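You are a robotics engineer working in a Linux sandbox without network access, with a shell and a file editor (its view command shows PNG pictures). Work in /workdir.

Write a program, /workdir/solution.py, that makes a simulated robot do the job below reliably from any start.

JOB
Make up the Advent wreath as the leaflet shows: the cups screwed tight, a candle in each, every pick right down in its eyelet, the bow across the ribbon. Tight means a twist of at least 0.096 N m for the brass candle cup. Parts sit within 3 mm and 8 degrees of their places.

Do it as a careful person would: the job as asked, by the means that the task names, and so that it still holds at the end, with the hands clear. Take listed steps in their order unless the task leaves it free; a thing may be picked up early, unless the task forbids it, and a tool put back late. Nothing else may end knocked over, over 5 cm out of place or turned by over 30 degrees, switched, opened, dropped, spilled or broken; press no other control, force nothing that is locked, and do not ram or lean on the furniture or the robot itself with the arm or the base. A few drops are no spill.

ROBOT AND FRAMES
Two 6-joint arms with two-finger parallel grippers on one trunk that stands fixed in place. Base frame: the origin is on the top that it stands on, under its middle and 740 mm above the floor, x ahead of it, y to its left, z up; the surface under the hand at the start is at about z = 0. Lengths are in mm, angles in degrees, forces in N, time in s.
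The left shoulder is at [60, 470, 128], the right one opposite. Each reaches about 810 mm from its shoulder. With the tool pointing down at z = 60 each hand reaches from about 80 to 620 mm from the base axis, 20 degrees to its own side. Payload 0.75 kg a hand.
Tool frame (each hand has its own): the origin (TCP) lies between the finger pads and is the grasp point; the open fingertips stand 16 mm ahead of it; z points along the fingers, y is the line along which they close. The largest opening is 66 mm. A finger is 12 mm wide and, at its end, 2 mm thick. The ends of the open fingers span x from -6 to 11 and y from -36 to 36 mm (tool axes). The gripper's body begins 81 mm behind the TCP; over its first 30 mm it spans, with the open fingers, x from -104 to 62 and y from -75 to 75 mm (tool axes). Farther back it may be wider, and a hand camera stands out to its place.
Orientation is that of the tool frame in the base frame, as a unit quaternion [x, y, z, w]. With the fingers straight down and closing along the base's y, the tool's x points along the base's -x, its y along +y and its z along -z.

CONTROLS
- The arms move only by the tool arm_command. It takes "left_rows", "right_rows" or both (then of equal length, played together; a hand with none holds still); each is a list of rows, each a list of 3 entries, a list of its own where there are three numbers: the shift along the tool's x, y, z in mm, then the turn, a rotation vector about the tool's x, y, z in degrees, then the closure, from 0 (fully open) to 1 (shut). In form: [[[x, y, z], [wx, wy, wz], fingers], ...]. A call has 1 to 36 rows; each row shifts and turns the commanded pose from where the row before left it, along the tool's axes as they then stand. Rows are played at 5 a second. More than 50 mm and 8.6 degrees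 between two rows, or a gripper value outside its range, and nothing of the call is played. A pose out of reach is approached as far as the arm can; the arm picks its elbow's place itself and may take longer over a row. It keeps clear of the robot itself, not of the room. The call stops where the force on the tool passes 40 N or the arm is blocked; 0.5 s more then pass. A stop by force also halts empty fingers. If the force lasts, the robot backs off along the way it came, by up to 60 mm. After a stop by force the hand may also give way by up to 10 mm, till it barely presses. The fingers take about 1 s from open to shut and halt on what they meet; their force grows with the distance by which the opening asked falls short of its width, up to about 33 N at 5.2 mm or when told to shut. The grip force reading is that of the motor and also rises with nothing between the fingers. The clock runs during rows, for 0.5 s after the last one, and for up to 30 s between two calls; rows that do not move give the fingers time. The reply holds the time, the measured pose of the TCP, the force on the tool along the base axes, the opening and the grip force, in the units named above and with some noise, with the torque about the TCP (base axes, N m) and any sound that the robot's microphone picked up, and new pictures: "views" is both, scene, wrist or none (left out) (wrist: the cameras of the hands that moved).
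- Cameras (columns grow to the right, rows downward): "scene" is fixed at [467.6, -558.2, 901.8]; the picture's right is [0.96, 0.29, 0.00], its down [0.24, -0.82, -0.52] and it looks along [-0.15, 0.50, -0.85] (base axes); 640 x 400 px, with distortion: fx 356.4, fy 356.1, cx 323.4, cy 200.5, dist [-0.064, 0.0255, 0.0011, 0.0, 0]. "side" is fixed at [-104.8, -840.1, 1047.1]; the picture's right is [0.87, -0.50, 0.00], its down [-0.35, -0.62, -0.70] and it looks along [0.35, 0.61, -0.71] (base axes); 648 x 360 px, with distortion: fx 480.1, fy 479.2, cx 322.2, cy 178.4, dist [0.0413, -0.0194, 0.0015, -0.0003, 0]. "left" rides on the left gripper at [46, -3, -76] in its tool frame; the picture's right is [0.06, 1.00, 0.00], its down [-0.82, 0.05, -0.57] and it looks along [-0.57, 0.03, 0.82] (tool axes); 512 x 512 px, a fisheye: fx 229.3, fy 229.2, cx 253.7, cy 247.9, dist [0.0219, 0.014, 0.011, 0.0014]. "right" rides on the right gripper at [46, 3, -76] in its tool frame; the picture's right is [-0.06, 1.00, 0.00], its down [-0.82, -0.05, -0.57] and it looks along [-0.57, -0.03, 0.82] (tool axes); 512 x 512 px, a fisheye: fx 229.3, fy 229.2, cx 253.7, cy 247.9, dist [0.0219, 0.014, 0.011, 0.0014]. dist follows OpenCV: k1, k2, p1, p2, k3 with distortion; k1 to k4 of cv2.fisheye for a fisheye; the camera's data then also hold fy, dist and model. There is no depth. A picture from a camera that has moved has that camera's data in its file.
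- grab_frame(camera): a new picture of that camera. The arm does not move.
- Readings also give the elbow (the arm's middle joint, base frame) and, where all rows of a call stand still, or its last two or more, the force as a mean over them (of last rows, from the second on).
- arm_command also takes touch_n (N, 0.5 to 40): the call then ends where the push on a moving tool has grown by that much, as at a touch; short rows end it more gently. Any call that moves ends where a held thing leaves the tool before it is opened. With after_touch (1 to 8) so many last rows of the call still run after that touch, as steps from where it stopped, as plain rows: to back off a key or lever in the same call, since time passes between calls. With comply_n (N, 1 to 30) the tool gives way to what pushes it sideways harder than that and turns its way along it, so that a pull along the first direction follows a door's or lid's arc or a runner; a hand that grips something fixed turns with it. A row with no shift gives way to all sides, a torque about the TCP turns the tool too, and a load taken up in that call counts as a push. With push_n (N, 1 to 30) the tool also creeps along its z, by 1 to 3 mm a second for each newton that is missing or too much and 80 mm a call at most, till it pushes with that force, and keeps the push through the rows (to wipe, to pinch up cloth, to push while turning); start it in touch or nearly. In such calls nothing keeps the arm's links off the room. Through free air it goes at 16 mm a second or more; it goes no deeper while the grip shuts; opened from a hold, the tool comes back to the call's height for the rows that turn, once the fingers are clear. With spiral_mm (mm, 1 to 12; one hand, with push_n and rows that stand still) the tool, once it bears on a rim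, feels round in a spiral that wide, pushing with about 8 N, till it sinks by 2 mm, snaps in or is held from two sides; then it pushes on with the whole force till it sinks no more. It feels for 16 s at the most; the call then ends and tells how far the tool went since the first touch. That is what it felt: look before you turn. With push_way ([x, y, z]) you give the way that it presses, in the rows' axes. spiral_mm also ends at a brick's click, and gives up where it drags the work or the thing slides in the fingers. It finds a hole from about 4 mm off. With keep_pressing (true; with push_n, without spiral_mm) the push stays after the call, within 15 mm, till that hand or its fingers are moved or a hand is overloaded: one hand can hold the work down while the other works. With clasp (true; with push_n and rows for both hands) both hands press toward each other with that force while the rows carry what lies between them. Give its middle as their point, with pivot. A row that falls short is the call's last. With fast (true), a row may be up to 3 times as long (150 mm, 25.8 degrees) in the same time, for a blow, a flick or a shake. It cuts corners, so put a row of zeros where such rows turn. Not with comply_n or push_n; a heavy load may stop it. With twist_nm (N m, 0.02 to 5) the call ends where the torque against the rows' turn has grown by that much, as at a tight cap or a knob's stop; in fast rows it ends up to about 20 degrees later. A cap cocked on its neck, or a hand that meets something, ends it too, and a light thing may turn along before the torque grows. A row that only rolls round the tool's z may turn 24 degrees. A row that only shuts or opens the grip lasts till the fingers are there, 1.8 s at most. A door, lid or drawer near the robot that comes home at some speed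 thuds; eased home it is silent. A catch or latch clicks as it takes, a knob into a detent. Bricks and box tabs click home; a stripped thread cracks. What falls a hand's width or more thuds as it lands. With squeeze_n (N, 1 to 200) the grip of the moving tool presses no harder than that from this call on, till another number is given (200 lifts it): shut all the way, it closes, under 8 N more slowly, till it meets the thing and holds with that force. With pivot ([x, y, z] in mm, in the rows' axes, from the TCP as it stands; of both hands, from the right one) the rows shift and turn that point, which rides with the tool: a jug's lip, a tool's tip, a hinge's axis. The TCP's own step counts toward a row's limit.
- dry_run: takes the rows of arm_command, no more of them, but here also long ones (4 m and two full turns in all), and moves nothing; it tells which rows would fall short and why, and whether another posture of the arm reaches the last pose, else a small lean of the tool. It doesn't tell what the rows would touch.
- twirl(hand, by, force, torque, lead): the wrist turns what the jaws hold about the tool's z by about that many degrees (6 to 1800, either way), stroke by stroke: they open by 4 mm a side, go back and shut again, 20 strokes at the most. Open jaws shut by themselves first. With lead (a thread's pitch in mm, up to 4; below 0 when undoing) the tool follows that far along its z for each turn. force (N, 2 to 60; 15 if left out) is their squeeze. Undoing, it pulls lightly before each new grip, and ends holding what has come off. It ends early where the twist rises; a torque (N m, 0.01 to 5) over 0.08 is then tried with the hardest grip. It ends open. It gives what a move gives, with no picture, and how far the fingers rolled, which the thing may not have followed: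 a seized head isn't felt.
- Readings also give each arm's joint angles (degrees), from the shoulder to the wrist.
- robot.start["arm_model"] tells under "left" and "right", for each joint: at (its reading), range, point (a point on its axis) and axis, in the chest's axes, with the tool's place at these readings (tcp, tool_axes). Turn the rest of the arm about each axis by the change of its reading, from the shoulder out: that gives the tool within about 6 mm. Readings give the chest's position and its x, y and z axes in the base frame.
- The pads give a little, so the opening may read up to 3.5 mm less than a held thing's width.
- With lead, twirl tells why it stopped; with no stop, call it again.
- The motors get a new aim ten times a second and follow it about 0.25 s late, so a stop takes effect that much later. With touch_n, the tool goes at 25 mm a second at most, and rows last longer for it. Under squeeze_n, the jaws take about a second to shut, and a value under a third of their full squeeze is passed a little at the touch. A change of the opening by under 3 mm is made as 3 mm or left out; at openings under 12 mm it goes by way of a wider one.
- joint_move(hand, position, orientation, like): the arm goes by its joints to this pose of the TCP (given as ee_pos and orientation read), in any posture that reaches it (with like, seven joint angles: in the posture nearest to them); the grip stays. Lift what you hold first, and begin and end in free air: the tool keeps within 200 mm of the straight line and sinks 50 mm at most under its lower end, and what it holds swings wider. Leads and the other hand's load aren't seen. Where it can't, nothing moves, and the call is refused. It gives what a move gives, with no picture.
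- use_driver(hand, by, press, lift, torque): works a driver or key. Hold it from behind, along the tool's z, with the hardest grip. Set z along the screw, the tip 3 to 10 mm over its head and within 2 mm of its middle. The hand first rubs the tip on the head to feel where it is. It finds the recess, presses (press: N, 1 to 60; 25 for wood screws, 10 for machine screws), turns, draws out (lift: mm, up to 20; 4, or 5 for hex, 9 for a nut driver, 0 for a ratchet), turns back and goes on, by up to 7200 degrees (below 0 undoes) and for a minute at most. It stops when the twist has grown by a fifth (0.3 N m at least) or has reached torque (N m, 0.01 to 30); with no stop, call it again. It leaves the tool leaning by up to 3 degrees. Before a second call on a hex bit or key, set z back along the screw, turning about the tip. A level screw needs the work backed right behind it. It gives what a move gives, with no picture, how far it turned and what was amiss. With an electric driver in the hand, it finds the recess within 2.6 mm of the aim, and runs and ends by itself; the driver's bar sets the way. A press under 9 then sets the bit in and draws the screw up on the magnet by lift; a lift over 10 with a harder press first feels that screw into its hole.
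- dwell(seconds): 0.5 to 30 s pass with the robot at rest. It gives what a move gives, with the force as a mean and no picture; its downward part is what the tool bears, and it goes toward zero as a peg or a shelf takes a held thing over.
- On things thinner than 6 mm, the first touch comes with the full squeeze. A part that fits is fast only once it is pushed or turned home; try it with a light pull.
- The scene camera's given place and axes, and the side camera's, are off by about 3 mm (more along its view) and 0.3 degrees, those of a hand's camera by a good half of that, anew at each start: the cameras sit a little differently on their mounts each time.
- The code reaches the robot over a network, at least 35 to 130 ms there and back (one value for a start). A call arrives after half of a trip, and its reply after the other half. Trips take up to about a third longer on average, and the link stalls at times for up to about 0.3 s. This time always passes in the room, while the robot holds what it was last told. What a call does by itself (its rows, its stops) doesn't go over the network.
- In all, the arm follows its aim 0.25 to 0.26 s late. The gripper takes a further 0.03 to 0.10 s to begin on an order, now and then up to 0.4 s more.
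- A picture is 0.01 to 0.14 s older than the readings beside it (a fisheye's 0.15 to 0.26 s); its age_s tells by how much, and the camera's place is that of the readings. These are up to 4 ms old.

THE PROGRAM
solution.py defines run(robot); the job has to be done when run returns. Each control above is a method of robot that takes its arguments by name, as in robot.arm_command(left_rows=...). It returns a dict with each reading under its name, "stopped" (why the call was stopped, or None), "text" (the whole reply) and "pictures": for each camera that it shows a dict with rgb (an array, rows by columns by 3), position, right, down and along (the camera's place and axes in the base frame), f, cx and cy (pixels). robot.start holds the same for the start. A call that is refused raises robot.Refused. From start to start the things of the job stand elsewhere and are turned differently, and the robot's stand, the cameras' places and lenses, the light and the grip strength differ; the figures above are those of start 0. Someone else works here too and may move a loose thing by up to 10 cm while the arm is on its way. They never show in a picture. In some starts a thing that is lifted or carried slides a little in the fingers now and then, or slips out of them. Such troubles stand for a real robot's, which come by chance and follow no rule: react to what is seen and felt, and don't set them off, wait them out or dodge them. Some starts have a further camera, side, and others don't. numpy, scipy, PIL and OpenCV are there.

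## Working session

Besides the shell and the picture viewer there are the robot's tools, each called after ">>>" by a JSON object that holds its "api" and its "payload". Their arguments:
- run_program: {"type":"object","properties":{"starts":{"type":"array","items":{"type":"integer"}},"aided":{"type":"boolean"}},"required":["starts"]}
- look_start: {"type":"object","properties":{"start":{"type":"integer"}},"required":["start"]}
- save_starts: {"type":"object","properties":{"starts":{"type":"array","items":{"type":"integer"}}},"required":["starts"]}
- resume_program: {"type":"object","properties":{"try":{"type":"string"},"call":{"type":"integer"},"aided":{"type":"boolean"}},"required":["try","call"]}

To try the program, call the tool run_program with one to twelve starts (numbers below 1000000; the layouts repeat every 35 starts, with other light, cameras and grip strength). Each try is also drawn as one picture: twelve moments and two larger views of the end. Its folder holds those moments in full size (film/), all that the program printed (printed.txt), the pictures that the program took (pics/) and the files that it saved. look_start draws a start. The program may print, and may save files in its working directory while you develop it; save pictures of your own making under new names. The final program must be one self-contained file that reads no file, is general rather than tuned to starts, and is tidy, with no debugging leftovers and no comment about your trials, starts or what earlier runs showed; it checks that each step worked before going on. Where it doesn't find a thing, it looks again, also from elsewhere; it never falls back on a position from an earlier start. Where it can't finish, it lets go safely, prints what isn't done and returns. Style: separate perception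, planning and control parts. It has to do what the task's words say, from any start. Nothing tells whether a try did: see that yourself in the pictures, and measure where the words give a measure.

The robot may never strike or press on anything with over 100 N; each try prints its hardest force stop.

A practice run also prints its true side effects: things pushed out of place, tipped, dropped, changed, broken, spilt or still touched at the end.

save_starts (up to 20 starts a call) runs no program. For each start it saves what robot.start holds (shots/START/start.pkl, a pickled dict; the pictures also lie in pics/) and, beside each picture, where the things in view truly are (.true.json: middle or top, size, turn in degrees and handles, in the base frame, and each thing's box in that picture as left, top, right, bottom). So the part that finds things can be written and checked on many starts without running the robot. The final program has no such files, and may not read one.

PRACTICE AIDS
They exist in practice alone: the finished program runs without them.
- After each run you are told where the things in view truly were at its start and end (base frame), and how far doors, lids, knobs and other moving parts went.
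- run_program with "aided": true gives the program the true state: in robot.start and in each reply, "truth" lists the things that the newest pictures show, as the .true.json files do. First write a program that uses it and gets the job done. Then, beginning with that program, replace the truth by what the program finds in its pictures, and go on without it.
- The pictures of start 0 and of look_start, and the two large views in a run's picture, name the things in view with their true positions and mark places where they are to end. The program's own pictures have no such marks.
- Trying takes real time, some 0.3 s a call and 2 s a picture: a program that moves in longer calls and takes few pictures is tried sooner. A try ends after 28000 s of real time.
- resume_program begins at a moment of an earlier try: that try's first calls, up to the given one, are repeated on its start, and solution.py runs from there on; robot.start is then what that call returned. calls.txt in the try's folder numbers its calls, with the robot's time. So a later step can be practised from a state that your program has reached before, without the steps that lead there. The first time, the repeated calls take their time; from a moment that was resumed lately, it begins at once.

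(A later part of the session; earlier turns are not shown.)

View /workdir/v/a.png

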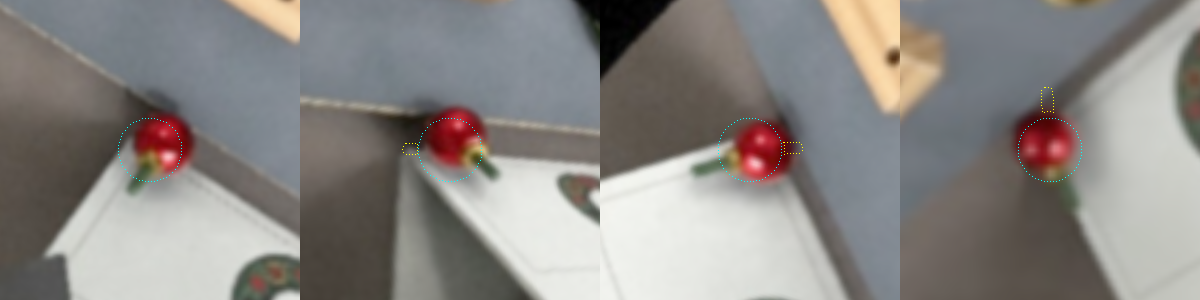

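```bash
cd /workdir && wc -l src/* && cat src/p00_head.py src/p10_geometry.py src/p20_model.py
```

```text
    15 src/p00_head.py
   213 src/p10_geometry.py
    77 src/p20_model.py
   257 src/p30_view.py
   310 src/p40_parts.py
   380 src/p50_plan.py
   246 src/p60_control.py
   255 src/p70_cell.py
   298 src/p80_job.py
  2051 total
"""Make up the Advent wreath: cups, pine cones, gold baubles, red baubles, bow, candles.

Lengths are in mm, angles in radians, poses are 4 x 4 matrices in the base frame.
"""
import copy
import functools
import heapq
import itertools

import cv2
import numpy as np
from scipy.optimize import least_squares
from scipy.spatial.distance import cdist
from scipy.spatial.transform import Rotation

# ======================================================================================
# Geometry
# ======================================================================================

DEG = np.pi / 180
X, Y, UP = np.eye(3)


def unit(v):
    v = np.asarray(v, float)
    return v / np.maximum(np.linalg.norm(v, axis=-1, keepdims=True), 1e-9)


def cross(a, b):
    return np.array([a[1] * b[2] - a[2] * b[1], a[2] * b[0] - a[0] * b[2], a[0] * b[1] - a[1] * b[0]])


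def norm(v):
    return float(np.linalg.norm(v))


def wrap(angle):
    return (angle + np.pi) % (2 * np.pi) - np.pi


def between(a, b):
    """Angle between two directions."""
    return float(np.arccos(np.clip(unit(a) @ unit(b), -1, 1)))


def level(angle):
    """Horizontal direction of that bearing."""
    return np.array([np.cos(angle), np.sin(angle), 0.0])


def bearing(v):
    return float(np.arctan2(v[1], v[0]))


def turn(vector):
    """Rotation matrix of a rotation vector."""
    return cv2.Rodrigues(np.asarray(vector, float))[0]


def turn_vector(rotation):
    return Rotation.from_matrix(rotation).as_rotvec()


def swing(a, b):
    """Shortest rotation that takes direction a to direction b."""
    axis = cross(a, b)
    return turn(unit(axis if norm(axis) > 1e-9 else cross(a, (0.6, 0.64, 0.48))) * between(a, b))


def frame(position, rotation=None):
    pose = np.eye(4)
    pose[:3, 3] = position
    if rotation is not None:
        pose[:3, :3] = rotation
    return pose


def axes(z, x):
    """Rotation with that z axis and its x axis nearest to the given one."""
    z = unit(z)
    y = unit(cross(z, x))
    return np.column_stack([cross(y, z), y, z])


def inverse(pose):
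    return frame(-pose[:3, :3].T @ pose[:3, 3], pose[:3, :3].T)


def place(pose, points):
    return np.asarray(points, float) @ pose[:3, :3].T + pose[:3, 3]


def shifted(pose, shift):
    return frame(pose[:3, 3] + shift, pose[:3, :3])


def backed(pose, distance):
    """The pose drawn back along its own z axis."""
    return shifted(pose, -distance * pose[:3, 2])


def nudged(pose, step):
    """The pose shifted by step[:3] and turned about its own origin by step[3:], in base axes."""
    return frame(pose[:3, 3] + step[:3], turn(step[3:]) @ pose[:3, :3])


def difference(start, end):
    return np.r_[end[:3, 3] - start[:3, 3], turn_vector(end[:3, :3] @ start[:3, :3].T)]


class Lens:
    """Projection of a fisheye camera."""

    def __init__(self, picture):
        self.focal = np.array([picture["f"], picture["fy"]])
        self.centre = np.array([picture["cx"], picture["cy"]])
        self.k = np.array(picture["dist"], float)

    def _stretch(self, angle):
        a2 = angle * angle
        return 1 + a2 * (self.k[0] + a2 * (self.k[1] + a2 * (self.k[2] + a2 * self.k[3])))

    def pixels(self, points):
        radius = np.hypot(points[..., 0], points[..., 1]) + 1e-9
        angle = np.arctan2(radius, points[..., 2])
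        return points[..., :2] * (angle * self._stretch(angle) / radius)[..., None] * self.focal + self.centre

    def rays(self, pixels):
        flat = (np.asarray(pixels, float) - self.centre) / self.focal
        radius = np.linalg.norm(flat, axis=-1) + 1e-9
        angle = radius
        for _ in range(10):
            angle = radius / self._stretch(angle)
        return np.concatenate([flat * (np.sin(angle) / radius)[..., None], np.cos(angle)[..., None]], -1)


class Kinematics:
    """One arm's chain of six joints, with the errors of its encoders and of its camera's mount."""

    JOINTS = [0, 1, 3, 4, 5, 6]
    # Joint offsets, sag of four joints for each N m of weight, camera shift, camera turn.
    ERROR_SPREAD = np.r_[np.array([1.5, 1.5, 1.5, 3, 3, 3, 0.06, 0.15, 0.5, 0.5]) * DEG, [2.0] * 3, [0.2 * DEG] * 3]

    def __init__(self, start, name):
        model = start["arm_model"][name]
        chest = frame(start["chest position"])
        self.home = np.radians(model["at"])[self.JOINTS]
        self.limits = np.radians(model["range"])[self.JOINTS]
        self.points = place(chest, model["point"])[self.JOINTS]
        self.axes = unit(model["axis"])[self.JOINTS]
        self.tool = chest @ frame(model["tcp"], Rotation.from_matrix(np.transpose(model["tool_axes"])).as_matrix())
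        self.shoulder = self.points[1]
        picture = start["pictures"][name]
        view = np.column_stack([picture["right"], picture["down"], picture["along"]])
        self.nominal_mount = inverse(self.tool) @ frame(picture["position"], Rotation.from_matrix(view).as_matrix())
        self.lens = Lens(picture)
        self.errors = np.zeros(len(self.ERROR_SPREAD))

    def chain(self, q):
        """Tool pose, joint axes and joint points at the joint angles q."""
        rotation, shift = np.eye(3), np.zeros(3)
        joint_axes, joint_points = np.empty((6, 3)), np.empty((6, 3))
        for j, angle in enumerate(q - self.home):
            joint_axes[j], joint_points[j] = rotation @ self.axes[j], rotation @ self.points[j] + shift
            rotation = rotation @ turn(self.axes[j] * angle)
            shift = joint_points[j] - rotation @ self.points[j]
        return frame(shift, rotation) @ self.tool, joint_axes, joint_points

    def forward(self, q):
        return self.chain(q)[0]

    def jacobian(self, q):
        tool, joint_axes, joint_points = self.chain(q)
        return np.vstack([np.cross(joint_axes, tool[:3, 3] - joint_points).T, joint_axes.T])

    def weight_torques(self, q):
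        tool, joint_axes, points = self.chain(q)
        hand = 0.55 * points[4] + 0.45 * tool[:3, 3] - 15 * tool[:3, 0]
        links = ((1, 0.8, (points[1] + points[2]) / 2), (3, 0.7, (points[2] + points[4]) / 2), (5, 0.75, hand))
        torques = np.zeros(6)
        for last, mass, centre in links:
            lever = centre - points[:last + 1]
            axis = joint_axes[:last + 1]
            torques[:last + 1] -= 9.81e-3 * mass * (axis[:, 0] * lever[:, 1] - axis[:, 1] * lever[:, 0])
        return torques

    def joint_errors(self, torques, errors=None):
        errors = self.errors if errors is None else errors
        return errors[:6] + np.r_[0, errors[6:10], 0] * torques

    def mount(self, errors=None):
        errors = self.errors if errors is None else errors
        return nudged(self.nominal_mount, errors[10:16])

    def solve(self, pose, near=None):
        """Joint angles, elbow up, that give the pose; None if it is out of reach or range."""
        upper, fore = self.points[2] - self.shoulder, self.points[4] - self.points[2]
        reach = place(pose @ inverse(self.tool), self.points[4]) - self.shoulder
        a, b, d = norm(upper), norm(fore), norm(reach)
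        if not abs(a - b) + 1 < d < a + b - 1:
            return None
        outward = level(bearing(upper + fore))
        rise = np.arctan2(reach[2], np.hypot(*reach[:2]))
        lift = [rise + np.arccos((a * a + d * d - b * b) / (2 * a * d)) - np.arctan2(upper[2], upper @ outward),
                rise - np.arccos((b * b + d * d - a * a) / (2 * b * d)) - np.arctan2(fore[2], fore @ outward)]
        raising = np.sign(self.axes[1:3] @ cross(outward, UP))
        arm = np.array([wrap(bearing(reach) - bearing(outward)) * np.sign(self.axes[0, 2]),
                        lift[0] * raising[0], (lift[1] - lift[0]) * raising[1]])
        carried = turn(self.axes[0] * arm[0]) @ turn(self.axes[1] * arm[1]) @ turn(self.axes[2] * arm[2])
        roll, pitch, spin = self.axes[3:]
        bend = np.arctan2(cross(roll, spin) @ pitch, roll @ spin)
        basis = np.column_stack([roll, pitch, cross(roll, pitch)])
        m = basis.T @ carried.T @ pose[:3, :3] @ self.tool[:3, :3].T @ turn(pitch * bend) @ basis
        side = 1 if m[2, 0] < 0 else -1  # of the wrist's two postures, the one with less roll in the forearm
        if near is not None and abs(near[4]) > 15 * DEG and abs(m[1, 0]) > 0.25:
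            side = np.sign(bend * near[4])
        wrist = np.array([np.arctan2(side * m[1, 0], -side * m[2, 0]), side * np.arccos(np.clip(m[0, 0], -1, 1)) - bend,
                          np.arctan2(side * m[0, 1], side * m[0, 2])])
        q = wrap(self.home + np.r_[arm, wrist])
        if near is not None:
            q = near + wrap(q - near)
        return q if np.all((q > self.limits[:, 0]) & (q < self.limits[:, 1])) else None

    def margin(self, q):
        """Smallest distance of a joint from its limits, from a straight elbow or from a straight wrist."""
        return min(np.min(q - self.limits[:, 0]), np.min(self.limits[:, 1] - q), q[2] - 22 * DEG, abs(q[4]) - 12 * DEG)



# ======================================================================================
# What the leaflet and the parts look like
# ======================================================================================

MAT_Z = 12.0
RACK_Z = 32.0
RING_Z = 45.0
RING_RADIUS = 95.0
# Bearings from the ribbon: four discs with a stud each, then seven eyelets.
SEAT_ANGLES = np.array([45, 135, 225, 315, 0, 75, 105, 165, 195, 255, 285]) * DEG
STUDS = (0, 1, 2, 3)
RIBBON_EYELET = 4


def seat_points(ring):
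    """The seats' middles for a ring given as x, y and the ribbon's bearing."""
    angles = SEAT_ANGLES + ring[2]
    return np.column_stack([ring[0] + RING_RADIUS * np.cos(angles), ring[1] + RING_RADIUS * np.sin(angles),
                            np.full(len(angles), RING_Z)])


def lathe(*profile):
    """Corners of a round body, from pairs of radius and height."""
    return np.array([radius * level(k * np.pi / 12) + z * UP for radius, z in profile for k in range(24)])


def box(x, y, z):
    return np.array(list(itertools.product(x, y, z)), float)


def bow_loops():
    """The strips of the bow's two loops."""
    course = [(5, 3.5, 25.5), (17, 8, 21), (26, 11.5, 18.5), (32, 12.7, 21), (34, 13, 27)]
    course += [(x, y, 54 - z) for x, y, z in course[-2::-1]]
    return [np.array([(side * x, edge * y, z) for x, y, z in pair for edge in (1, -1)], float)
            for pair in itertools.pairwise(course) for side in (1, -1)]


class Kind:
    """A kind of part as convex pieces. Its origin is the middle of its body, its z axis points up."""

    def __init__(self, name, colour, middle, body, stem=(), trim=(), round_body=True):
        self.name, self.colour, self.round = name, colour, round_body
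        self.tip = np.array([0.0, 0.0, -middle])
        pieces = [*body, *trim, *stem]
        paints = [(255, 0)] * len(body) + [(0, 0)] * len(trim) + [(0, 255)] * len(stem)
        self.corners = np.concatenate(pieces) + self.tip
        ends = np.cumsum([0] + [len(piece) for piece in pieces])
        self.pieces = [(slice(a, b), paint) for (a, b), paint in zip(itertools.pairwise(ends), paints)]
        self.has_stem = len(stem) > 0
        self.spins = [0.0] if round_body else np.arange(6) * np.pi / 6
        self.size = float(np.linalg.norm(self.corners, axis=1).max())


STEM = [lathe((2.4, 0), (3, 1), (3, 19))]
BALL = lathe(*[(15.05 * np.sin(a), 36 - 15.05 * np.cos(a)) for a in np.arange(0.5, 12) * np.pi / 12])
CAP = lathe((5.5, 18), (5.5, 22))
CUP = Kind("cup", "gold", 16, [lathe((12, 0), (12, 2.5), (7, 3.5)), lathe((7, 3), (7, 8)), lathe((8, 8), (21, 12), (21, 13.3)),
                               lathe((12.7, 11), (12.7, 30)), lathe((12.7, 29), (14, 31), (14, 32))])
CONE = Kind("pine cone", "brown", 38, [lathe((6, 18), (11.5, 25), (14.3, 34), (13.5, 43), (8.5, 54), (2, 62))], STEM)
GOLD_BAUBLE = Kind("gold bauble", "gold", 36, [BALL, CAP], STEM)
RED_BAUBLE = Kind("red bauble", "red", 36, [BALL], STEM, trim=[CAP])
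BOW = Kind("bow", "red", 27, [np.r_[box((-6, 6), (-5, 5), (18, 36)), box((-6, 6), (-7.5, 7.5), (20.5, 33.5))], *bow_loops()],
           STEM, round_body=False)
CANDLE = Kind("candle", "red", 50, [lathe(*[(11, z) for z in range(0, 91, 18)], (3, 98))])
KINDS = [CUP, CONE, GOLD_BAUBLE, RED_BAUBLE, BOW, CANDLE]
BAUBLES = (GOLD_BAUBLE, RED_BAUBLE)
# The leaflet's steps in their order, with the seats that each fills.
STEPS = {CUP: STUDS, CONE: (6, 9), GOLD_BAUBLE: (7, 8), RED_BAUBLE: (5, 10), BOW: (RIBBON_EYELET,), CANDLE: STUDS}
# The height of a seat's rim, and how far the tip sinks below it.
SEAT_RIM = {CUP: 51.0, CONE: 42.5, GOLD_BAUBLE: 42.5, RED_BAUBLE: 42.5, BOW: 42.5, CANDLE: 75.5}
SEAT_DEPTH = {CUP: 7.0, CONE: 16.5, GOLD_BAUBLE: 16.5, RED_BAUBLE: 16.5, BOW: 16.5, CANDLE: 18.5}

# A finger and its foot as convex bodies in the tool frame, with y counted from half the opening.
FINGER = [np.array([(8.2, 0, 16), (8.2, 2.4, 16), (-2, 0, 16), (-24, 6, -58), (22, 19, -42)]),
          np.array([(27, 5, -47), (28, 27, -47), (30, 28, -64), (24, 32, -70), (-24, 6, -58), (-24, 30, -75)])]
```

```bash
cd /workdir && cat src/p30_view.py
```

```text
# ======================================================================================
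# Perception: pictures
# ======================================================================================

def ramp(values, middle, width):
    return np.clip((values - middle) / width, -1, 1)


def blur(image, sigma):
    return cv2.GaussianBlur(image, (0, 0), sigma)


def disc(radius):
    return cv2.getStructuringElement(cv2.MORPH_ELLIPSE, (2 * round(radius) + 1,) * 2)


class View:
    """A hand camera's picture with the arm's state at that moment."""

    def __init__(self, kin, picture, reading, opening, balance):
        self.kin, self.reading, self.opening = kin, reading, opening
        self.torques = kin.weight_torques(reading)
        self.rgb = blur(picture["rgb"].astype(np.float32), 0.7) * balance
        self.update()

    def camera(self, errors=None):
        return self.kin.forward(self.reading + self.kin.joint_errors(self.torques, errors)) @ self.kin.mount(errors)

    def update(self):
        """Take up the arm's latest calibration."""
        self._set_pose(self.camera(), with_fingers=True)

    def _set_pose(self, pose, with_fingers):
        self.pose, self.maps = pose, {}
        self.seen = np.zeros(self.rgb.shape[:2], np.float32)
        cv2.circle(self.seen, np.int32(self.kin.lens.centre), 250, 1, -1)
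        self.seen[410:] = 0
        if with_fingers:
            self.hide_fingers(pose @ inverse(self.kin.mount()), self.opening)

    def of_load(self, kind):
        """The same view in the tool frame. The fingers only hide what is wider than their opening."""
        view = copy.copy(self)
        view._set_pose(self.kin.mount(), with_fingers=kind in (CUP, BOW))
        return view

    def hide_fingers(self, tool, opening):
        for body, side in itertools.product(FINGER, (1, -1)):
            points = np.concatenate([np.linspace(a, b, 4) for a, b in itertools.combinations(body, 2)])
            self._hide_hull(np.int32(np.round(self.project(place(tool, (points + Y * opening / 2) * (1, side, 1))))))

    def hide(self, part):
        pixels = np.int32(np.round(self.project(place(part.pose, part.kind.corners))))
        for piece, _ in part.kind.pieces:
            self._hide_hull(pixels[piece])

    def _hide_hull(self, pixels):
        hull = cv2.convexHull(pixels)
        cv2.fillConvexPoly(self.seen, hull, 0)
        cv2.polylines(self.seen, [hull], True, 0, 5)

    def project(self, points, pose=None):
        pose = self.pose if pose is None else pose
        return self.kin.lens.pixels((np.asarray(points) - pose[:3, 3]) @ pose[:3, :3])

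    def rays(self, pixels):
        return self.kin.lens.rays(pixels) @ self.pose[:3, :3].T

    def on_plane(self, pixels, z):
        rays = self.rays(pixels)
        return self.pose[:3, 3] + rays * ((z - self.pose[2, 3]) / np.minimum(rays[..., 2:], -1e-3))

    def evidence(self, surface):
        """For each pixel, from -1 to 1, how much it looks like that surface; 0 where hidden. The last two are kept."""
        if surface not in self.maps:
            self.maps = dict([*self.maps.items()][-1:] + [(surface, np.float32(self._likeness(surface) * self.seen))])
        return self.maps[surface]

    def _likeness(self, surface):
        logs = np.log(self.rgb + 8)
        warmth, yellowness = logs[..., 0] - logs[..., 1], logs[..., 1] - logs[..., 2]
        if surface == "fitting":
            return np.minimum(ramp(warmth, -0.08, 0.14), ramp(np.maximum(yellowness, 0) - warmth, -0.22, 0.14))
        if surface == "fir":
            return ramp(-warmth, 0.12, 0.1)
        if surface == "mat":
            return np.minimum(ramp(-warmth, 0.01, 0.03), ramp(-yellowness, 0.02, 0.03))
        if surface == "wood":
            lit = np.minimum(ramp(yellowness, 0.17, 0.03), ramp(warmth, 0.03, 0.03))
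            glaring = np.minimum(ramp(yellowness, 0.02, 0.02), ramp(self.rgb[..., 1], 220, 10))
            wood = np.minimum(np.maximum(lit, glaring), ramp(-yellowness, -0.6, 0.05))
            return np.maximum(wood, np.minimum(ramp(warmth, 0.2, 0.03), 0))
        if surface == "stem":
            return np.minimum.reduce([ramp(yellowness - warmth, 0.2, 0.12), ramp(-warmth, 0.02, 0.04), ramp(-yellowness, -1.2, 0.1)])
        if surface == "red":
            score = ramp(warmth - 1.5 * np.maximum(yellowness, -0.03), 0.28, 0.14)
            score = np.maximum(score, np.minimum(ramp(self.rgb[..., 0], 200, 25), ramp(-yellowness, -0.03, 0.03)).clip(-1, 0))
        elif surface == "gold":
            score = np.minimum(ramp(yellowness, 0.58, 0.12), ramp(warmth + 0.3 * np.maximum(yellowness - 0.9, 0), 0.0, 0.06))
            score = np.maximum(score, np.minimum(ramp(self.rgb[..., 0], 190, 20), cv2.morphologyEx(score, cv2.MORPH_CLOSE, disc(9))))
        else:
            warmth, hue = blur(warmth, 1), blur(warmth - yellowness, 1)
            brown = np.minimum.reduce([ramp(warmth, 0.17, 0.05), ramp(hue, -0.04, 0.04), ramp(-hue, -0.2, 0.06)])
            return cv2.morphologyEx(brown, cv2.MORPH_OPEN, np.ones((5, 5)))
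        return cv2.morphologyEx(score, cv2.MORPH_CLOSE, np.ones((3, 3)))

    def sample(self, image, pixels):
        pixels = pixels.astype(np.float32)
        return cv2.remap(image, pixels[..., 0], pixels[..., 1], cv2.INTER_LINEAR)

    def from_above(self, image, middle, cells, size, z):
        """The image laid onto a level plane: a grid of x (rows) by y (columns) round the middle."""
        steps = np.arange(-cells, cells + 1) * size
        x, y = np.meshgrid(middle[0] + steps, middle[1] + steps, indexing="ij")
        return self.sample(image, self.project(np.stack([x, y, np.full_like(x, z)], -1)))


def pooled_evidence(views, surface, middle, cells, size, z):
    """On a level grid: the sum of the views' evidence for that surface, and how many of them see each cell."""
    both = sum(view.from_above(np.dstack([view.evidence(surface), view.seen]), middle, cells, size, z) for view in views)
    return both[..., 0], both[..., 1]


def white_balance(rgb):
    """Gains that give the blue-grey work mat its usual colour."""
    pixels = blur(rgb.astype(np.float32), 2)[::3, ::3].reshape(-1, 3)
    pixels = pixels[(pixels.min(1) > 60) & (pixels.max(1) < 1.35 * pixels.min(1))]
    blueness = pixels[:, 2] / pixels[:, 0]
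    mat = np.median(pixels[blueness > np.percentile(blueness, 95) - 0.06], axis=0)
    return (np.array([0.93, 1.0, 1.08]) * mat[1] / mat).astype(np.float32)


# ======================================================================================
# Perception: the ring
# ======================================================================================

def band_kernel(inside, outside, size):
    """Filter that answers 1 where a band of radii is positive and the bands round it are negative."""
    cells = int(outside[-1][1] / size) + 1
    radius = np.hypot(*np.mgrid[-cells:cells + 1, -cells:cells + 1]) * size
    within = (radius >= inside[0]) & (radius < inside[1])
    around = sum((radius >= a) & (radius < b) for a, b in outside)
    return (within / within.sum() - around / around.sum()).astype(np.float32) / 2


def find_ring_middle(view):
    """Rough middle of the green ring, or None."""
    middle, cells, size = (350.0, 0.0), 110, 4.0
    green = view.from_above(view.evidence("fir"), middle, cells, size, 40)
    answer = cv2.filter2D(green, -1, band_kernel((72, 120), ((0, 45), (145, 165)), size), borderType=cv2.BORDER_CONSTANT)
    best = np.unravel_index(answer.argmax(), answer.shape)
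    return np.array(middle) + (np.array(best) - cells) * size if answer.max() > 0.15 else None


def free_seats(mounted):
    return [seat for seat in range(len(SEAT_ANGLES)) if seat not in [taken for _, taken in mounted]]


def match_ring(view, ring, mounted, slack, turns, scales=(1.0,)):
    """Best match of the free seats, the mounted parts and the ribbon near a guess: score, ring and scale."""
    size = 1.5
    reach, cells = int(slack / size), int((slack + 122 * max(scales)) / size) + 2

    @functools.cache
    def round_spots(surface, radius, z):
        image = view.from_above(view.evidence(surface), ring, cells, size, z)
        answer = np.maximum(cv2.filter2D(image, -1, band_kernel((0, radius), ((radius + 1, radius + 5),), size)), 0) ** 2
        return blur(cv2.dilate(answer, np.ones((3, 3))), 1.2)

    red = 0.4 * cv2.blur(np.maximum(view.from_above(view.evidence("red"), ring, cells, size, RING_Z), 0), (7, 7))
    marks = [(red, radius, 0.0) for radius in (80, 110)]
    marks += [(round_spots("fitting", 14 if seat in STUDS else 8, RING_Z), RING_RADIUS, SEAT_ANGLES[seat])
              for seat in free_seats(mounted)]
    marks += [(round_spots(kind.colour, 22 if kind is CUP else 17, 61), RING_RADIUS, SEAT_ANGLES[seat])
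              for kind, seat in mounted if kind not in (BOW, CANDLE)]
    best = (-1.0, ring, 1.0)
    for angle, scale in itertools.product(ring[2] + np.asarray(turns), scales):
        total = 0
        for answer, radius, offset in marks:
            i, j = np.round(cells + scale * radius * level(angle + offset)[:2] / size).astype(int)
            total = total + answer[i - reach:i + reach + 1, j - reach:j + reach + 1]
        if total.max() > best[0]:
            shift = (np.array(np.unravel_index(total.argmax(), total.shape)) - reach) * size
            best = (float(total.max()), np.r_[ring[:2] + shift, angle], scale)
    return best


SPOKES = np.array([level(k * np.pi / 16) for k in range(32)])


def measure_seat(view, point, outline):
    """Pixel of the middle of a fitting near the point, or None. Its outline is its radius along each spoke."""
    steps = np.arange(-4, 4.01, 0.25)
    design = np.column_stack([SPOKES[:, :2], np.ones(32)])
    point = np.array(point)
    for _ in range(3):
        pixels = view.project(point + SPOKES[:, None] * (outline[:, None] + steps)[..., None])
        whiteness = view.sample(view.rgb, pixels).min(2)
        glaring = (whiteness[:, :8].min(1) > 190) & (outline > 10)
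        profiles = np.where(glaring[:, None], ramp(whiteness, 140, 70) * view.sample(view.seen, pixels),
                            view.sample(view.evidence("fitting"), pixels))
        sums = np.cumsum(profiles, axis=1)
        last = np.minimum(sums.argmax(1), len(steps) - 2)
        good = (2 * sums.max(1) - sums[:, -1] > 8) & (last > 1) & (last < len(steps) - 3) & (profiles != 0).all(1)
        if good.sum() < 10:
            return None
        before, after = profiles[np.arange(32), last], profiles[np.arange(32), last + 1]
        edges = steps[last] + 0.25 * np.clip(before / np.maximum(before - after, 1e-3), 0, 1)
        weights = good.astype(float)
        for _ in range(6):
            fit = np.linalg.solve((design.T * weights) @ design + np.diag([0.01, 0.01, 0.5]), (design.T * weights) @ edges)
            weights = good / (1 + ((edges - design @ fit) / 0.4) ** 2)
        point[:2] += fit[:2]
    return view.project(point) if weights.sum() > 15 and abs(fit[2]) < 2 else None


def measure_seats(view, ring, mounted, scale=1.0):
    """Pixels of those free seats that are seen clearly near the guess."""
    found, points = {}, seat_points(ring)
    points[:, :2] = ring[:2] + scale * (points[:, :2] - ring[:2])
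    for seat in free_seats(mounted):
        under_ribbon = (seat == RIBBON_EYELET) & (np.abs(SPOKES @ level(ring[2])) > 0.8)
        pixel = measure_seat(view, points[seat], scale * np.where(under_ribbon, 6.9, 14.5 if seat in STUDS else 8.1))
        if pixel is not None:
            found[seat] = pixel
    return found


def calibrate(sightings, ring):
    """Fit the arms' errors and the ring's place to sightings of its seats; returns the ring and the misfit in pixels."""
    kins = list({id(view.kin): view.kin for view, _ in sightings}.values())
    count = len(Kinematics.ERROR_SPREAD)

    def misfit(values):
        points = seat_points(values[:3] * (1, 1, DEG))
        errors = {id(kin): values[3 + i * count:3 + (i + 1) * count] * kin.ERROR_SPREAD for i, kin in enumerate(kins)}
        gaps = [view.project(points[list(found)], view.camera(errors[id(view.kin)])) - list(found.values())
                for view, found in sightings]
        return np.r_[np.concatenate(gaps).ravel() / 1.2, values[3:]]

    guess = np.concatenate([ring / (1, 1, DEG)] + [kin.errors / kin.ERROR_SPREAD for kin in kins])
    fit = least_squares(misfit, guess, loss="soft_l1", max_nfev=25, ftol=1e-4, diff_step=None)
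    for i, kin in enumerate(kins):
        kin.errors = fit.x[3 + i * count:3 + (i + 1) * count] * kin.ERROR_SPREAD
    for view, _ in sightings:
        view.update()
    return fit.x[:3] * (1, 1, DEG), 1.2 * float(np.abs(fit.fun[:-count * len(kins)]).mean())


def fit_ring(view, found, ring):
    """The ring's place and its height above the calibrated one, from the seats that one view shows."""
    def misfit(values):
        points = seat_points(ring + values[:3] * (1, 1, DEG)) + UP * values[3]
        return np.r_[(view.project(points[list(found)]) - list(found.values())).ravel() / 0.5, values / (8, 8, 2, 1.5)]

    values = least_squares(misfit, np.zeros(4), loss="soft_l1").x
    return ring + values[:3] * (1, 1, DEG), values[3]
```

```bash
cd /workdir && cat src/p40_parts.py
```

```text
# ======================================================================================
# Perception: the parts
# ======================================================================================

class Window:
    """A square cut-out of a view, as a pinhole camera aimed at a part would see it."""

    FINE = 3

    def __init__(self, view, centre, half, cell):
        self.view, self.cell, self.cells = view, cell, 2 * int(half / cell)
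        self.eye = view.pose[:3, 3]
        self.rotation = axes(centre - self.eye, view.pose[:3, 0])
        self.focal = norm(centre - self.eye) / cell
        steps = (np.arange(2 * self.cells) - self.cells + 0.5) / 2
        u, v = np.meshgrid(steps, steps)
        self.pixels = view.project(self.eye + np.stack([u, v, np.full_like(u, self.focal)], -1) @ self.rotation.T)
        self.seen = self.cut(view.seen)

    def cut(self, image):
        return cv2.resize(self.view.sample(image, self.pixels), (self.cells, self.cells), interpolation=cv2.INTER_AREA)

    def draw(self, kind, pose, floor=-np.inf):
        """Coverage of each cell by the part's body and by its stem. What is below the floor is sunk in."""
        corners = place(pose, kind.corners)
        corners[:, 2] = np.maximum(corners[:, 2], floor)
        corners = (corners - self.eye) @ self.rotation
        flat = (corners[:, :2] * (self.focal / corners[:, 2:]) + self.cells / 2) * self.FINE - 0.5
        flat = np.int32(flat * 16 + 0.5)
        canvas = np.zeros((self.cells * self.FINE, self.cells * self.FINE, 2), np.uint8)
        stem_in_front = pose[:3, 2] @ self.rotation[:, 2] > 0
        for piece, paint in kind.pieces if stem_in_front else kind.pieces[::-1]:
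            cv2.fillConvexPoly(canvas, cv2.convexHull(flat[piece]), paint, cv2.LINE_8, 4)
        return np.float32(cv2.resize(canvas, (self.cells, self.cells), interpolation=cv2.INTER_AREA)) / 255


class Outline:
    """Compares a kind's outline with its colours in some views, and fits its pose to them."""

    def __init__(self, kind, views, centre, cell, slack=12.0):
        self.kind, self.cell = kind, cell
        self.windows = [Window(view, centre, kind.size + slack, cell) for view in views]
        self.targets, self.weights = [], []
        for window in self.windows:
            evidence = np.dstack([window.cut(window.view.evidence(surface)) for surface in (kind.colour, "stem")])
            target = (evidence / np.maximum(window.seen, 0.1)[..., None] + 1) / 2
            # Green that is too broad for a stem is fir, and tells nothing.
            fir = cv2.dilate(cv2.erode(np.uint8(target[..., 1] > 0.3), disc(6.5 / cell)), disc(11 / cell))
            stem = (0.5 + 0.5 * target[..., 1]) * (1 - fir) * kind.has_stem
            self.targets.append(blur(target, 0.8))
            self.weights.append(np.dstack([np.ones_like(stem), stem]) * (window.seen > 0.9)[..., None] * cell)
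        self.target, self.weight = (np.concatenate([a.ravel() for a in arrays]) for arrays in (self.targets, self.weights))

    def coverage(self, pose, floor):
        return np.concatenate([blur(window.draw(self.kind, pose, floor), 0.8).ravel() for window in self.windows])

    def gain(self, pose, floor=-np.inf):
        """Area in mm2 that the part explains at this pose, less the area that it covers wrongly."""
        coverage = self.coverage(pose, floor)
        return float(self.weight ** 2 @ (coverage * (2 * self.target - coverage)))

    def fit(self, pose, prior, spread, floor=-np.inf, rounds=8):
        """Pose that fits best, near the prior within that spread (mm and radians, along the base's axes)."""
        probes = np.diag([0.7 * self.cell] * 3 + [0.7 * self.cell / 20] * 3)
        stiffness = 3.0 * len(self.windows) / np.asarray(spread) ** 2
        for _ in range(rounds):
            coverage = self.coverage(pose, floor)
            slopes = np.array([(self.coverage(nudged(pose, probe), floor) - coverage) * self.weight / probe.sum() for probe in probes])
            step = np.linalg.solve(slopes @ slopes.T + np.diag(stiffness),
                                   slopes @ ((self.target - coverage) * self.weight) + stiffness * difference(pose, prior))
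            length = np.abs(step / probes.sum(0)).max()
            pose = nudged(pose, step * min(1.3, 4 / max(length, 1e-9)))
            if length < 0.1:
                break
        return pose

    def search(self, guesses, spread, floor, tries):
        """The fits that begin at the likeliest guesses, the best first."""
        guesses = sorted(guesses, key=lambda guess: -self.gain(guess, floor))
        return sorted((self.fit(guess, guess, spread, floor, rounds=10) for guess in guesses[:tries]), key=lambda fit: -self.gain(fit, floor))

    def quality(self, pose, floor=-np.inf):
        """From -1 to 1: how well the body's colour fills its outline and ends there."""
        inside, around = np.zeros(2), np.zeros(2)
        reach = np.ones((2 * int(2.5 / self.cell + 0.5) + 1,) * 2)
        for window, target, weight in zip(self.windows, self.targets, self.weights):
            body = window.draw(self.kind, pose, floor)[..., 0]
            near = cv2.dilate(body, reach)
            for total, zone in ((inside, body), (around, cv2.dilate(near, reach) - near)):
                total += (zone * weight[..., 0] * target[..., 0]).sum(), (zone * weight[..., 0]).sum()
        return float(inside[0] / (inside[1] + 20) - around[0] / (around[1] + 20))


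def outline_points(view, kind, pose, floor, stem_only):
    """Points of the part, in its own frame, that lie on its outline in the view, and the outline's normals there."""
    pixels = np.float32(view.project(place(pose, kind.corners)))
    covered = np.zeros_like(view.seen)
    points, normals = [], []
    for piece, _ in kind.pieces:
        hull = piece.start + cv2.convexHull(pixels[piece], returnPoints=False)[:, 0]
        cv2.fillConvexPoly(covered, np.int32(pixels[hull] * 16), 1, cv2.LINE_8, 4)
        hull = np.r_[hull, hull[0]]
        sides = np.diff(pixels[hull], axis=0)
        way = np.r_[0, np.cumsum(np.linalg.norm(sides, axis=1))]
        stops = np.arange(0.5, way[-1], 1.5)
        points.append(np.column_stack([np.interp(stops, way, column) for column in kind.corners[hull].T]))
        normals.append(unit(sides[np.searchsorted(way, stops) - 1][:, ::-1] * (1, -1)))
    points, normals = np.concatenate(points), np.concatenate(normals)
    beside = view.project(place(pose, points)) + 2 * normals
    free = view.sample(view.seen - covered, beside[None])[0] > 0.7
    free &= (place(pose, points)[:, 2] > floor + 1) & (points[:, 2] < (kind.tip[2] + 17 if stem_only else np.inf))
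    return points[free], normals[free]


def find_edges(view, pixels, normals, reach):
    """Distance along each normal to the clearest change of colour, and how far to trust it."""
    steps = np.arange(-2 * reach - 3, 2 * reach + 4) / 2
    profiles = view.sample(view.rgb, pixels[:, None] + normals[:, None] * steps[:, None])
    change = np.linalg.norm(profiles[:, 4:] - profiles[:, :-4], axis=2)
    best = 1 + (change * np.exp(-0.7 * (steps[2:-2] / reach) ** 2))[:, 1:-1].argmax(1)
    before, peak, after = (change[np.arange(len(best)), best + k] for k in (-1, 0, 1))
    offsets = steps[2:-2][best] + np.clip((after - before) / np.maximum(2 * peak - before - after, 1e-3), -2, 2) / 4
    return offsets, peak ** 2 / (peak ** 2 + 25 ** 2)


def fit_edges(kind, views, pose, prior, spread, floor=-np.inf, wander=0.01, stem_only=False):
    """Pose that lays the outline on the pictures' edges, and the share of it that has found one.

    Each picture may be off by about `wander` pixels as a whole.
    """
    probes = np.diag([0.3] * 3 + [0.01] * 3)
    shifts = np.zeros((len(views), 2))
    stiffness = np.r_[1 / np.asarray(spread) ** 2, np.full(shifts.size, wander ** -2)]
    for reach in (5, 5, 4, 3, 3, 2, 2, 2):
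        slopes, offsets, trust = [], [], []
        for k, view in enumerate(views):
            points, normals = outline_points(view, kind, pose, floor, stem_only)
            if len(points):
                pixels = view.project(place(pose, points))
                slope = np.zeros((len(points), len(stiffness)))
                for j, probe in enumerate(probes):
                    slope[:, j] = ((view.project(place(nudged(pose, probe), points)) - pixels) * normals).sum(1) / probe[j]
                slope[:, 6 + 2 * k:8 + 2 * k] = normals
                for collected, values in zip((slopes, offsets, trust), (slope, *find_edges(view, pixels + shifts[k], normals, reach))):
                    collected.append(values)
        if not slopes:
            return pose, 0.0
        slopes, offsets, trust = map(np.concatenate, (slopes, offsets, trust))
        step, pull = np.zeros(len(stiffness)), stiffness * np.r_[difference(pose, prior), -shifts.ravel()]
        for _ in range(4):
            agreement = 1 / (1 + ((offsets - slopes @ step) / (0.15 * reach ** 1.7)) ** 2)
            weighted = slopes.T * trust * agreement
            step = np.linalg.solve(weighted @ slopes + np.diag(stiffness), weighted @ offsets + pull)
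        pose, shifts = nudged(pose, step[:6]), shifts + step[6:].reshape(-1, 2)
    return pose, float(agreement @ trust / len(trust))


class Part:
    """A part that has been seen, with how well its colour fits and the share of its outline that lies on edges."""

    def __init__(self, kind, pose, quality=1.0, on_edges=1.0):
        self.kind, self.pose, self.quality, self.on_edges = kind, pose, quality, on_edges

    @property
    def middle(self):
        return self.pose[:3, 3]

    @property
    def tip(self):
        return place(self.pose, self.kind.tip)

    @property
    def tilt(self):
        return between(self.pose[:3, 2], UP)


UPRIGHT = np.r_[20, 20, 20, np.array([0.3, 0.3, 60]) * DEG]
ANY_WAY = np.r_[20, 20, 20, np.array([40, 40, 40]) * DEG]


def floor_of(part):
    """Height below which a loose part is hidden: a standing candle is sunk in its rack."""
    return RACK_Z if part.kind is CANDLE and part.tilt < 10 * DEG else -np.inf


def views_of(views, point, most):
    """The nearest views that show the point and what is round it."""
    around = point + 12 * np.r_[np.eye(3), -np.eye(3)]
    showing = [view for view in views if view.sample(view.seen, view.project(around)[None]).mean() > 0.6]
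    return sorted(showing, key=lambda view: norm(view.pose[:3, 3] - point))[:most]


def attitudes(kind):
    """Rotations that spread over all the ways in which that kind can lie."""
    count = 150 if kind.round and kind.has_stem else 40
    tilts = [turn(level(2.39996 * k) * np.arccos(1 - 2 * k / (count - 1))) for k in range(count)]
    return [tilt @ turn(UP * spin) for tilt in tilts for spin in kind.spins]


def recognise(kind, views, point, lying):
    """Fits of that kind near the point, standing or else lying: pairs of the area explained and the part."""
    floor, spread, tries = (-np.inf, ANY_WAY, 5) if lying else (RACK_Z if kind is CANDLE else -np.inf, UPRIGHT, 2)
    rotations = attitudes(kind) if lying else [turn(UP * spin) for spin in kind.spins]
    lengthwise = 0.5 * kind.size * (UP if kind.round else X)
    for shares in ((-1, 0, 1), (0,)):
        outline = Outline(kind, views, point, 2.0, slack=8 * len(shares))
        guesses = [frame(point + share * rotation @ lengthwise, rotation) for rotation in rotations for share in shares]
        fits = outline.search(guesses, spread, floor, tries)
        point = fits[0][:3, 3]
        for pose in fits:
            if -7 < place(pose, kind.corners)[:, 2].min() < (25 if floor > 0 else 70):
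                yield outline.gain(pose, floor) / len(views), Part(kind, pose, outline.quality(pose, floor))


def coloured_spots(views, colour, middle, reach):
    """Points near the middle where all views agree on that colour, the clearest first."""
    size, cells, heights = 4.0, int(reach / 4.0), (12, 24, 36, 48, 62)
    layers = []
    for z in heights:
        evidence, seen = pooled_evidence(views, colour, middle, cells, size, z)
        layers.append(evidence / (seen + 0.3) * (seen > 1.5))
    filled = blur(np.dstack(layers), 1.3)
    best = filled.max(2)
    spots = []
    while best.max() > 0.15:
        i, j = np.unravel_index(best.argmax(), best.shape)
        column = np.maximum(filled[i, j] - 0.7 * best[i, j], 0)
        spots.append(np.r_[middle[:2] + (np.array([i, j]) - cells) * size, column @ heights / column.sum()])
        cv2.circle(best, (int(j), int(i)), 5, 0, -1)
    return spots


def measure(kind, views, guess, spread, floor=-np.inf):
    """The part near a guess of its pose, fitted by its colour and then by its edges."""
    pose = guess
    for cell, slack in ((2.0, 16), (1.0, 4)):
        outline = Outline(kind, views, pose[:3, 3], cell, slack)
        pose = outline.fit(pose, guess, spread, floor)
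    pose, share = fit_edges(kind, views, pose, guess, spread, floor, wander=1.5 if len(views) > 1 else 0.01)
    return Part(kind, pose, outline.quality(pose, floor), share)


# How far a part may have moved in the fingers, along and about the tool's axes.
GRIPPED = np.r_[0.4, 0.35, 0.4, np.array([0.12, 0.6, 0.12]) * DEG]
SWIVELLED = np.r_[0.15, 0.15, 0.15, np.array([2, 10, 2]) * DEG]
SLIPPED = np.r_[4, 0.7, 4, np.array([6, 12, 6]) * DEG]


def measure_held(view, held, touched):
    """The part between the fingers, in the tool frame.

    One view tells little of distance and lean, so the part is taken to be where it was if its edges allow.
    A pick whose tip has touched something may have swivelled.
    """
    views, kind = [view.of_load(held.kind)], held.kind

    def fitted(guess, prior, spread):
        pose, share = fit_edges(kind, views, guess, prior, spread, stem_only=kind is CONE)
        if kind in BAUBLES:
            share = np.sqrt(share * fit_edges(kind, views, pose, pose, 0.1 * GRIPPED, stem_only=True)[1])
        return Part(kind, pose, on_edges=share)

    if kind in BAUBLES:
        spread = np.maximum(GRIPPED, SWIVELLED)
    elif kind is CONE:
        spread = SWIVELLED if touched else GRIPPED * (1.8, 1, 1.8, 25, 1.5, 25)
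    else:
        spread = GRIPPED
    guesses = [nudged(held.pose, np.r_[0, 0, 0, Y * angle * DEG]) for angle in (0, -7, 7, -14, 14)]
    near = max((fitted(guess, held.pose, spread) for guess in guesses), key=lambda part: part.on_edges)
    outline = Outline(kind, views, held.middle, 1.0, 12)
    slid = max((outline.fit(guess, held.pose, SLIPPED) for guess in guesses), key=outline.gain)
    rotations = [rotation for rotation in attitudes(kind) if kind is not CANDLE or rotation[:, 2] @ held.pose[:3, 2] > 0]
    turned = outline.search([frame(slid[:3, 3], rotation) for rotation in rotations], 2 * SLIPPED, -np.inf, 3)[0]
    doubt = 0.22 if kind is CONE else 0.1
    options = [(near, 0), (fitted(slid, slid, 0.3 * SLIPPED), doubt), (fitted(turned, turned, 0.3 * SLIPPED), doubt + 0.05)]
    measure_held.options = options  # dev
    return max(options, key=lambda option: option[0].on_edges - option[1])[0]


def looks_fallen(part, views):
    """Whether the part would explain clearly more of the views if it lay there instead of standing."""
    standing = [gain for gain, _ in recognise(part.kind, views, part.middle, False)]
    lying = [gain for gain, other in recognise(part.kind, views, part.middle, True) if other.tilt > 40 * DEG]
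    log('   lying', max(lying + [0]), max(standing + [0]))  # dev
    return max(lying + [0]) > 1.1 * max(standing + [0]) + 10


def candidates(views, point, colour):
    """Fits of the kinds of that colour near the point, as pairs of merit and part, the likeliest first."""
    found = []
    for kind, lying in itertools.product([kind for kind in KINDS if kind.colour == colour], (False, True)):
        for gain, part in recognise(kind, views, point, lying):
            if part.quality > 0.45:
                found.append((0.97 * gain - 15 if lying and kind.round else gain - 5 * lying, part))
    return sorted(found, key=lambda option: -option[0])


def identify(views, point, colour):
    """The part of that colour near the point as close views show it, or None.

    A cup or a candle fills much the same outline in several attitudes; its edges decide between them.
    """
    found, rivals = candidates(views, point, colour), []
    for merit, part in found:
        close = part.kind is found[0][1].kind and not part.kind.has_stem and merit > 0.88 * found[0][0]
        if not rivals or close and all(between(part.pose[:3, 2], rival.pose[:3, 2]) > 15 * DEG for rival in rivals):
            rivals.append(measure(part.kind, views, part.pose, UPRIGHT if part.tilt < 3 * DEG else ANY_WAY, floor_of(part)))
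    return max(rivals, key=lambda part: part.on_edges - 0.04 * (part.tilt > 3 * DEG), default=None)
```

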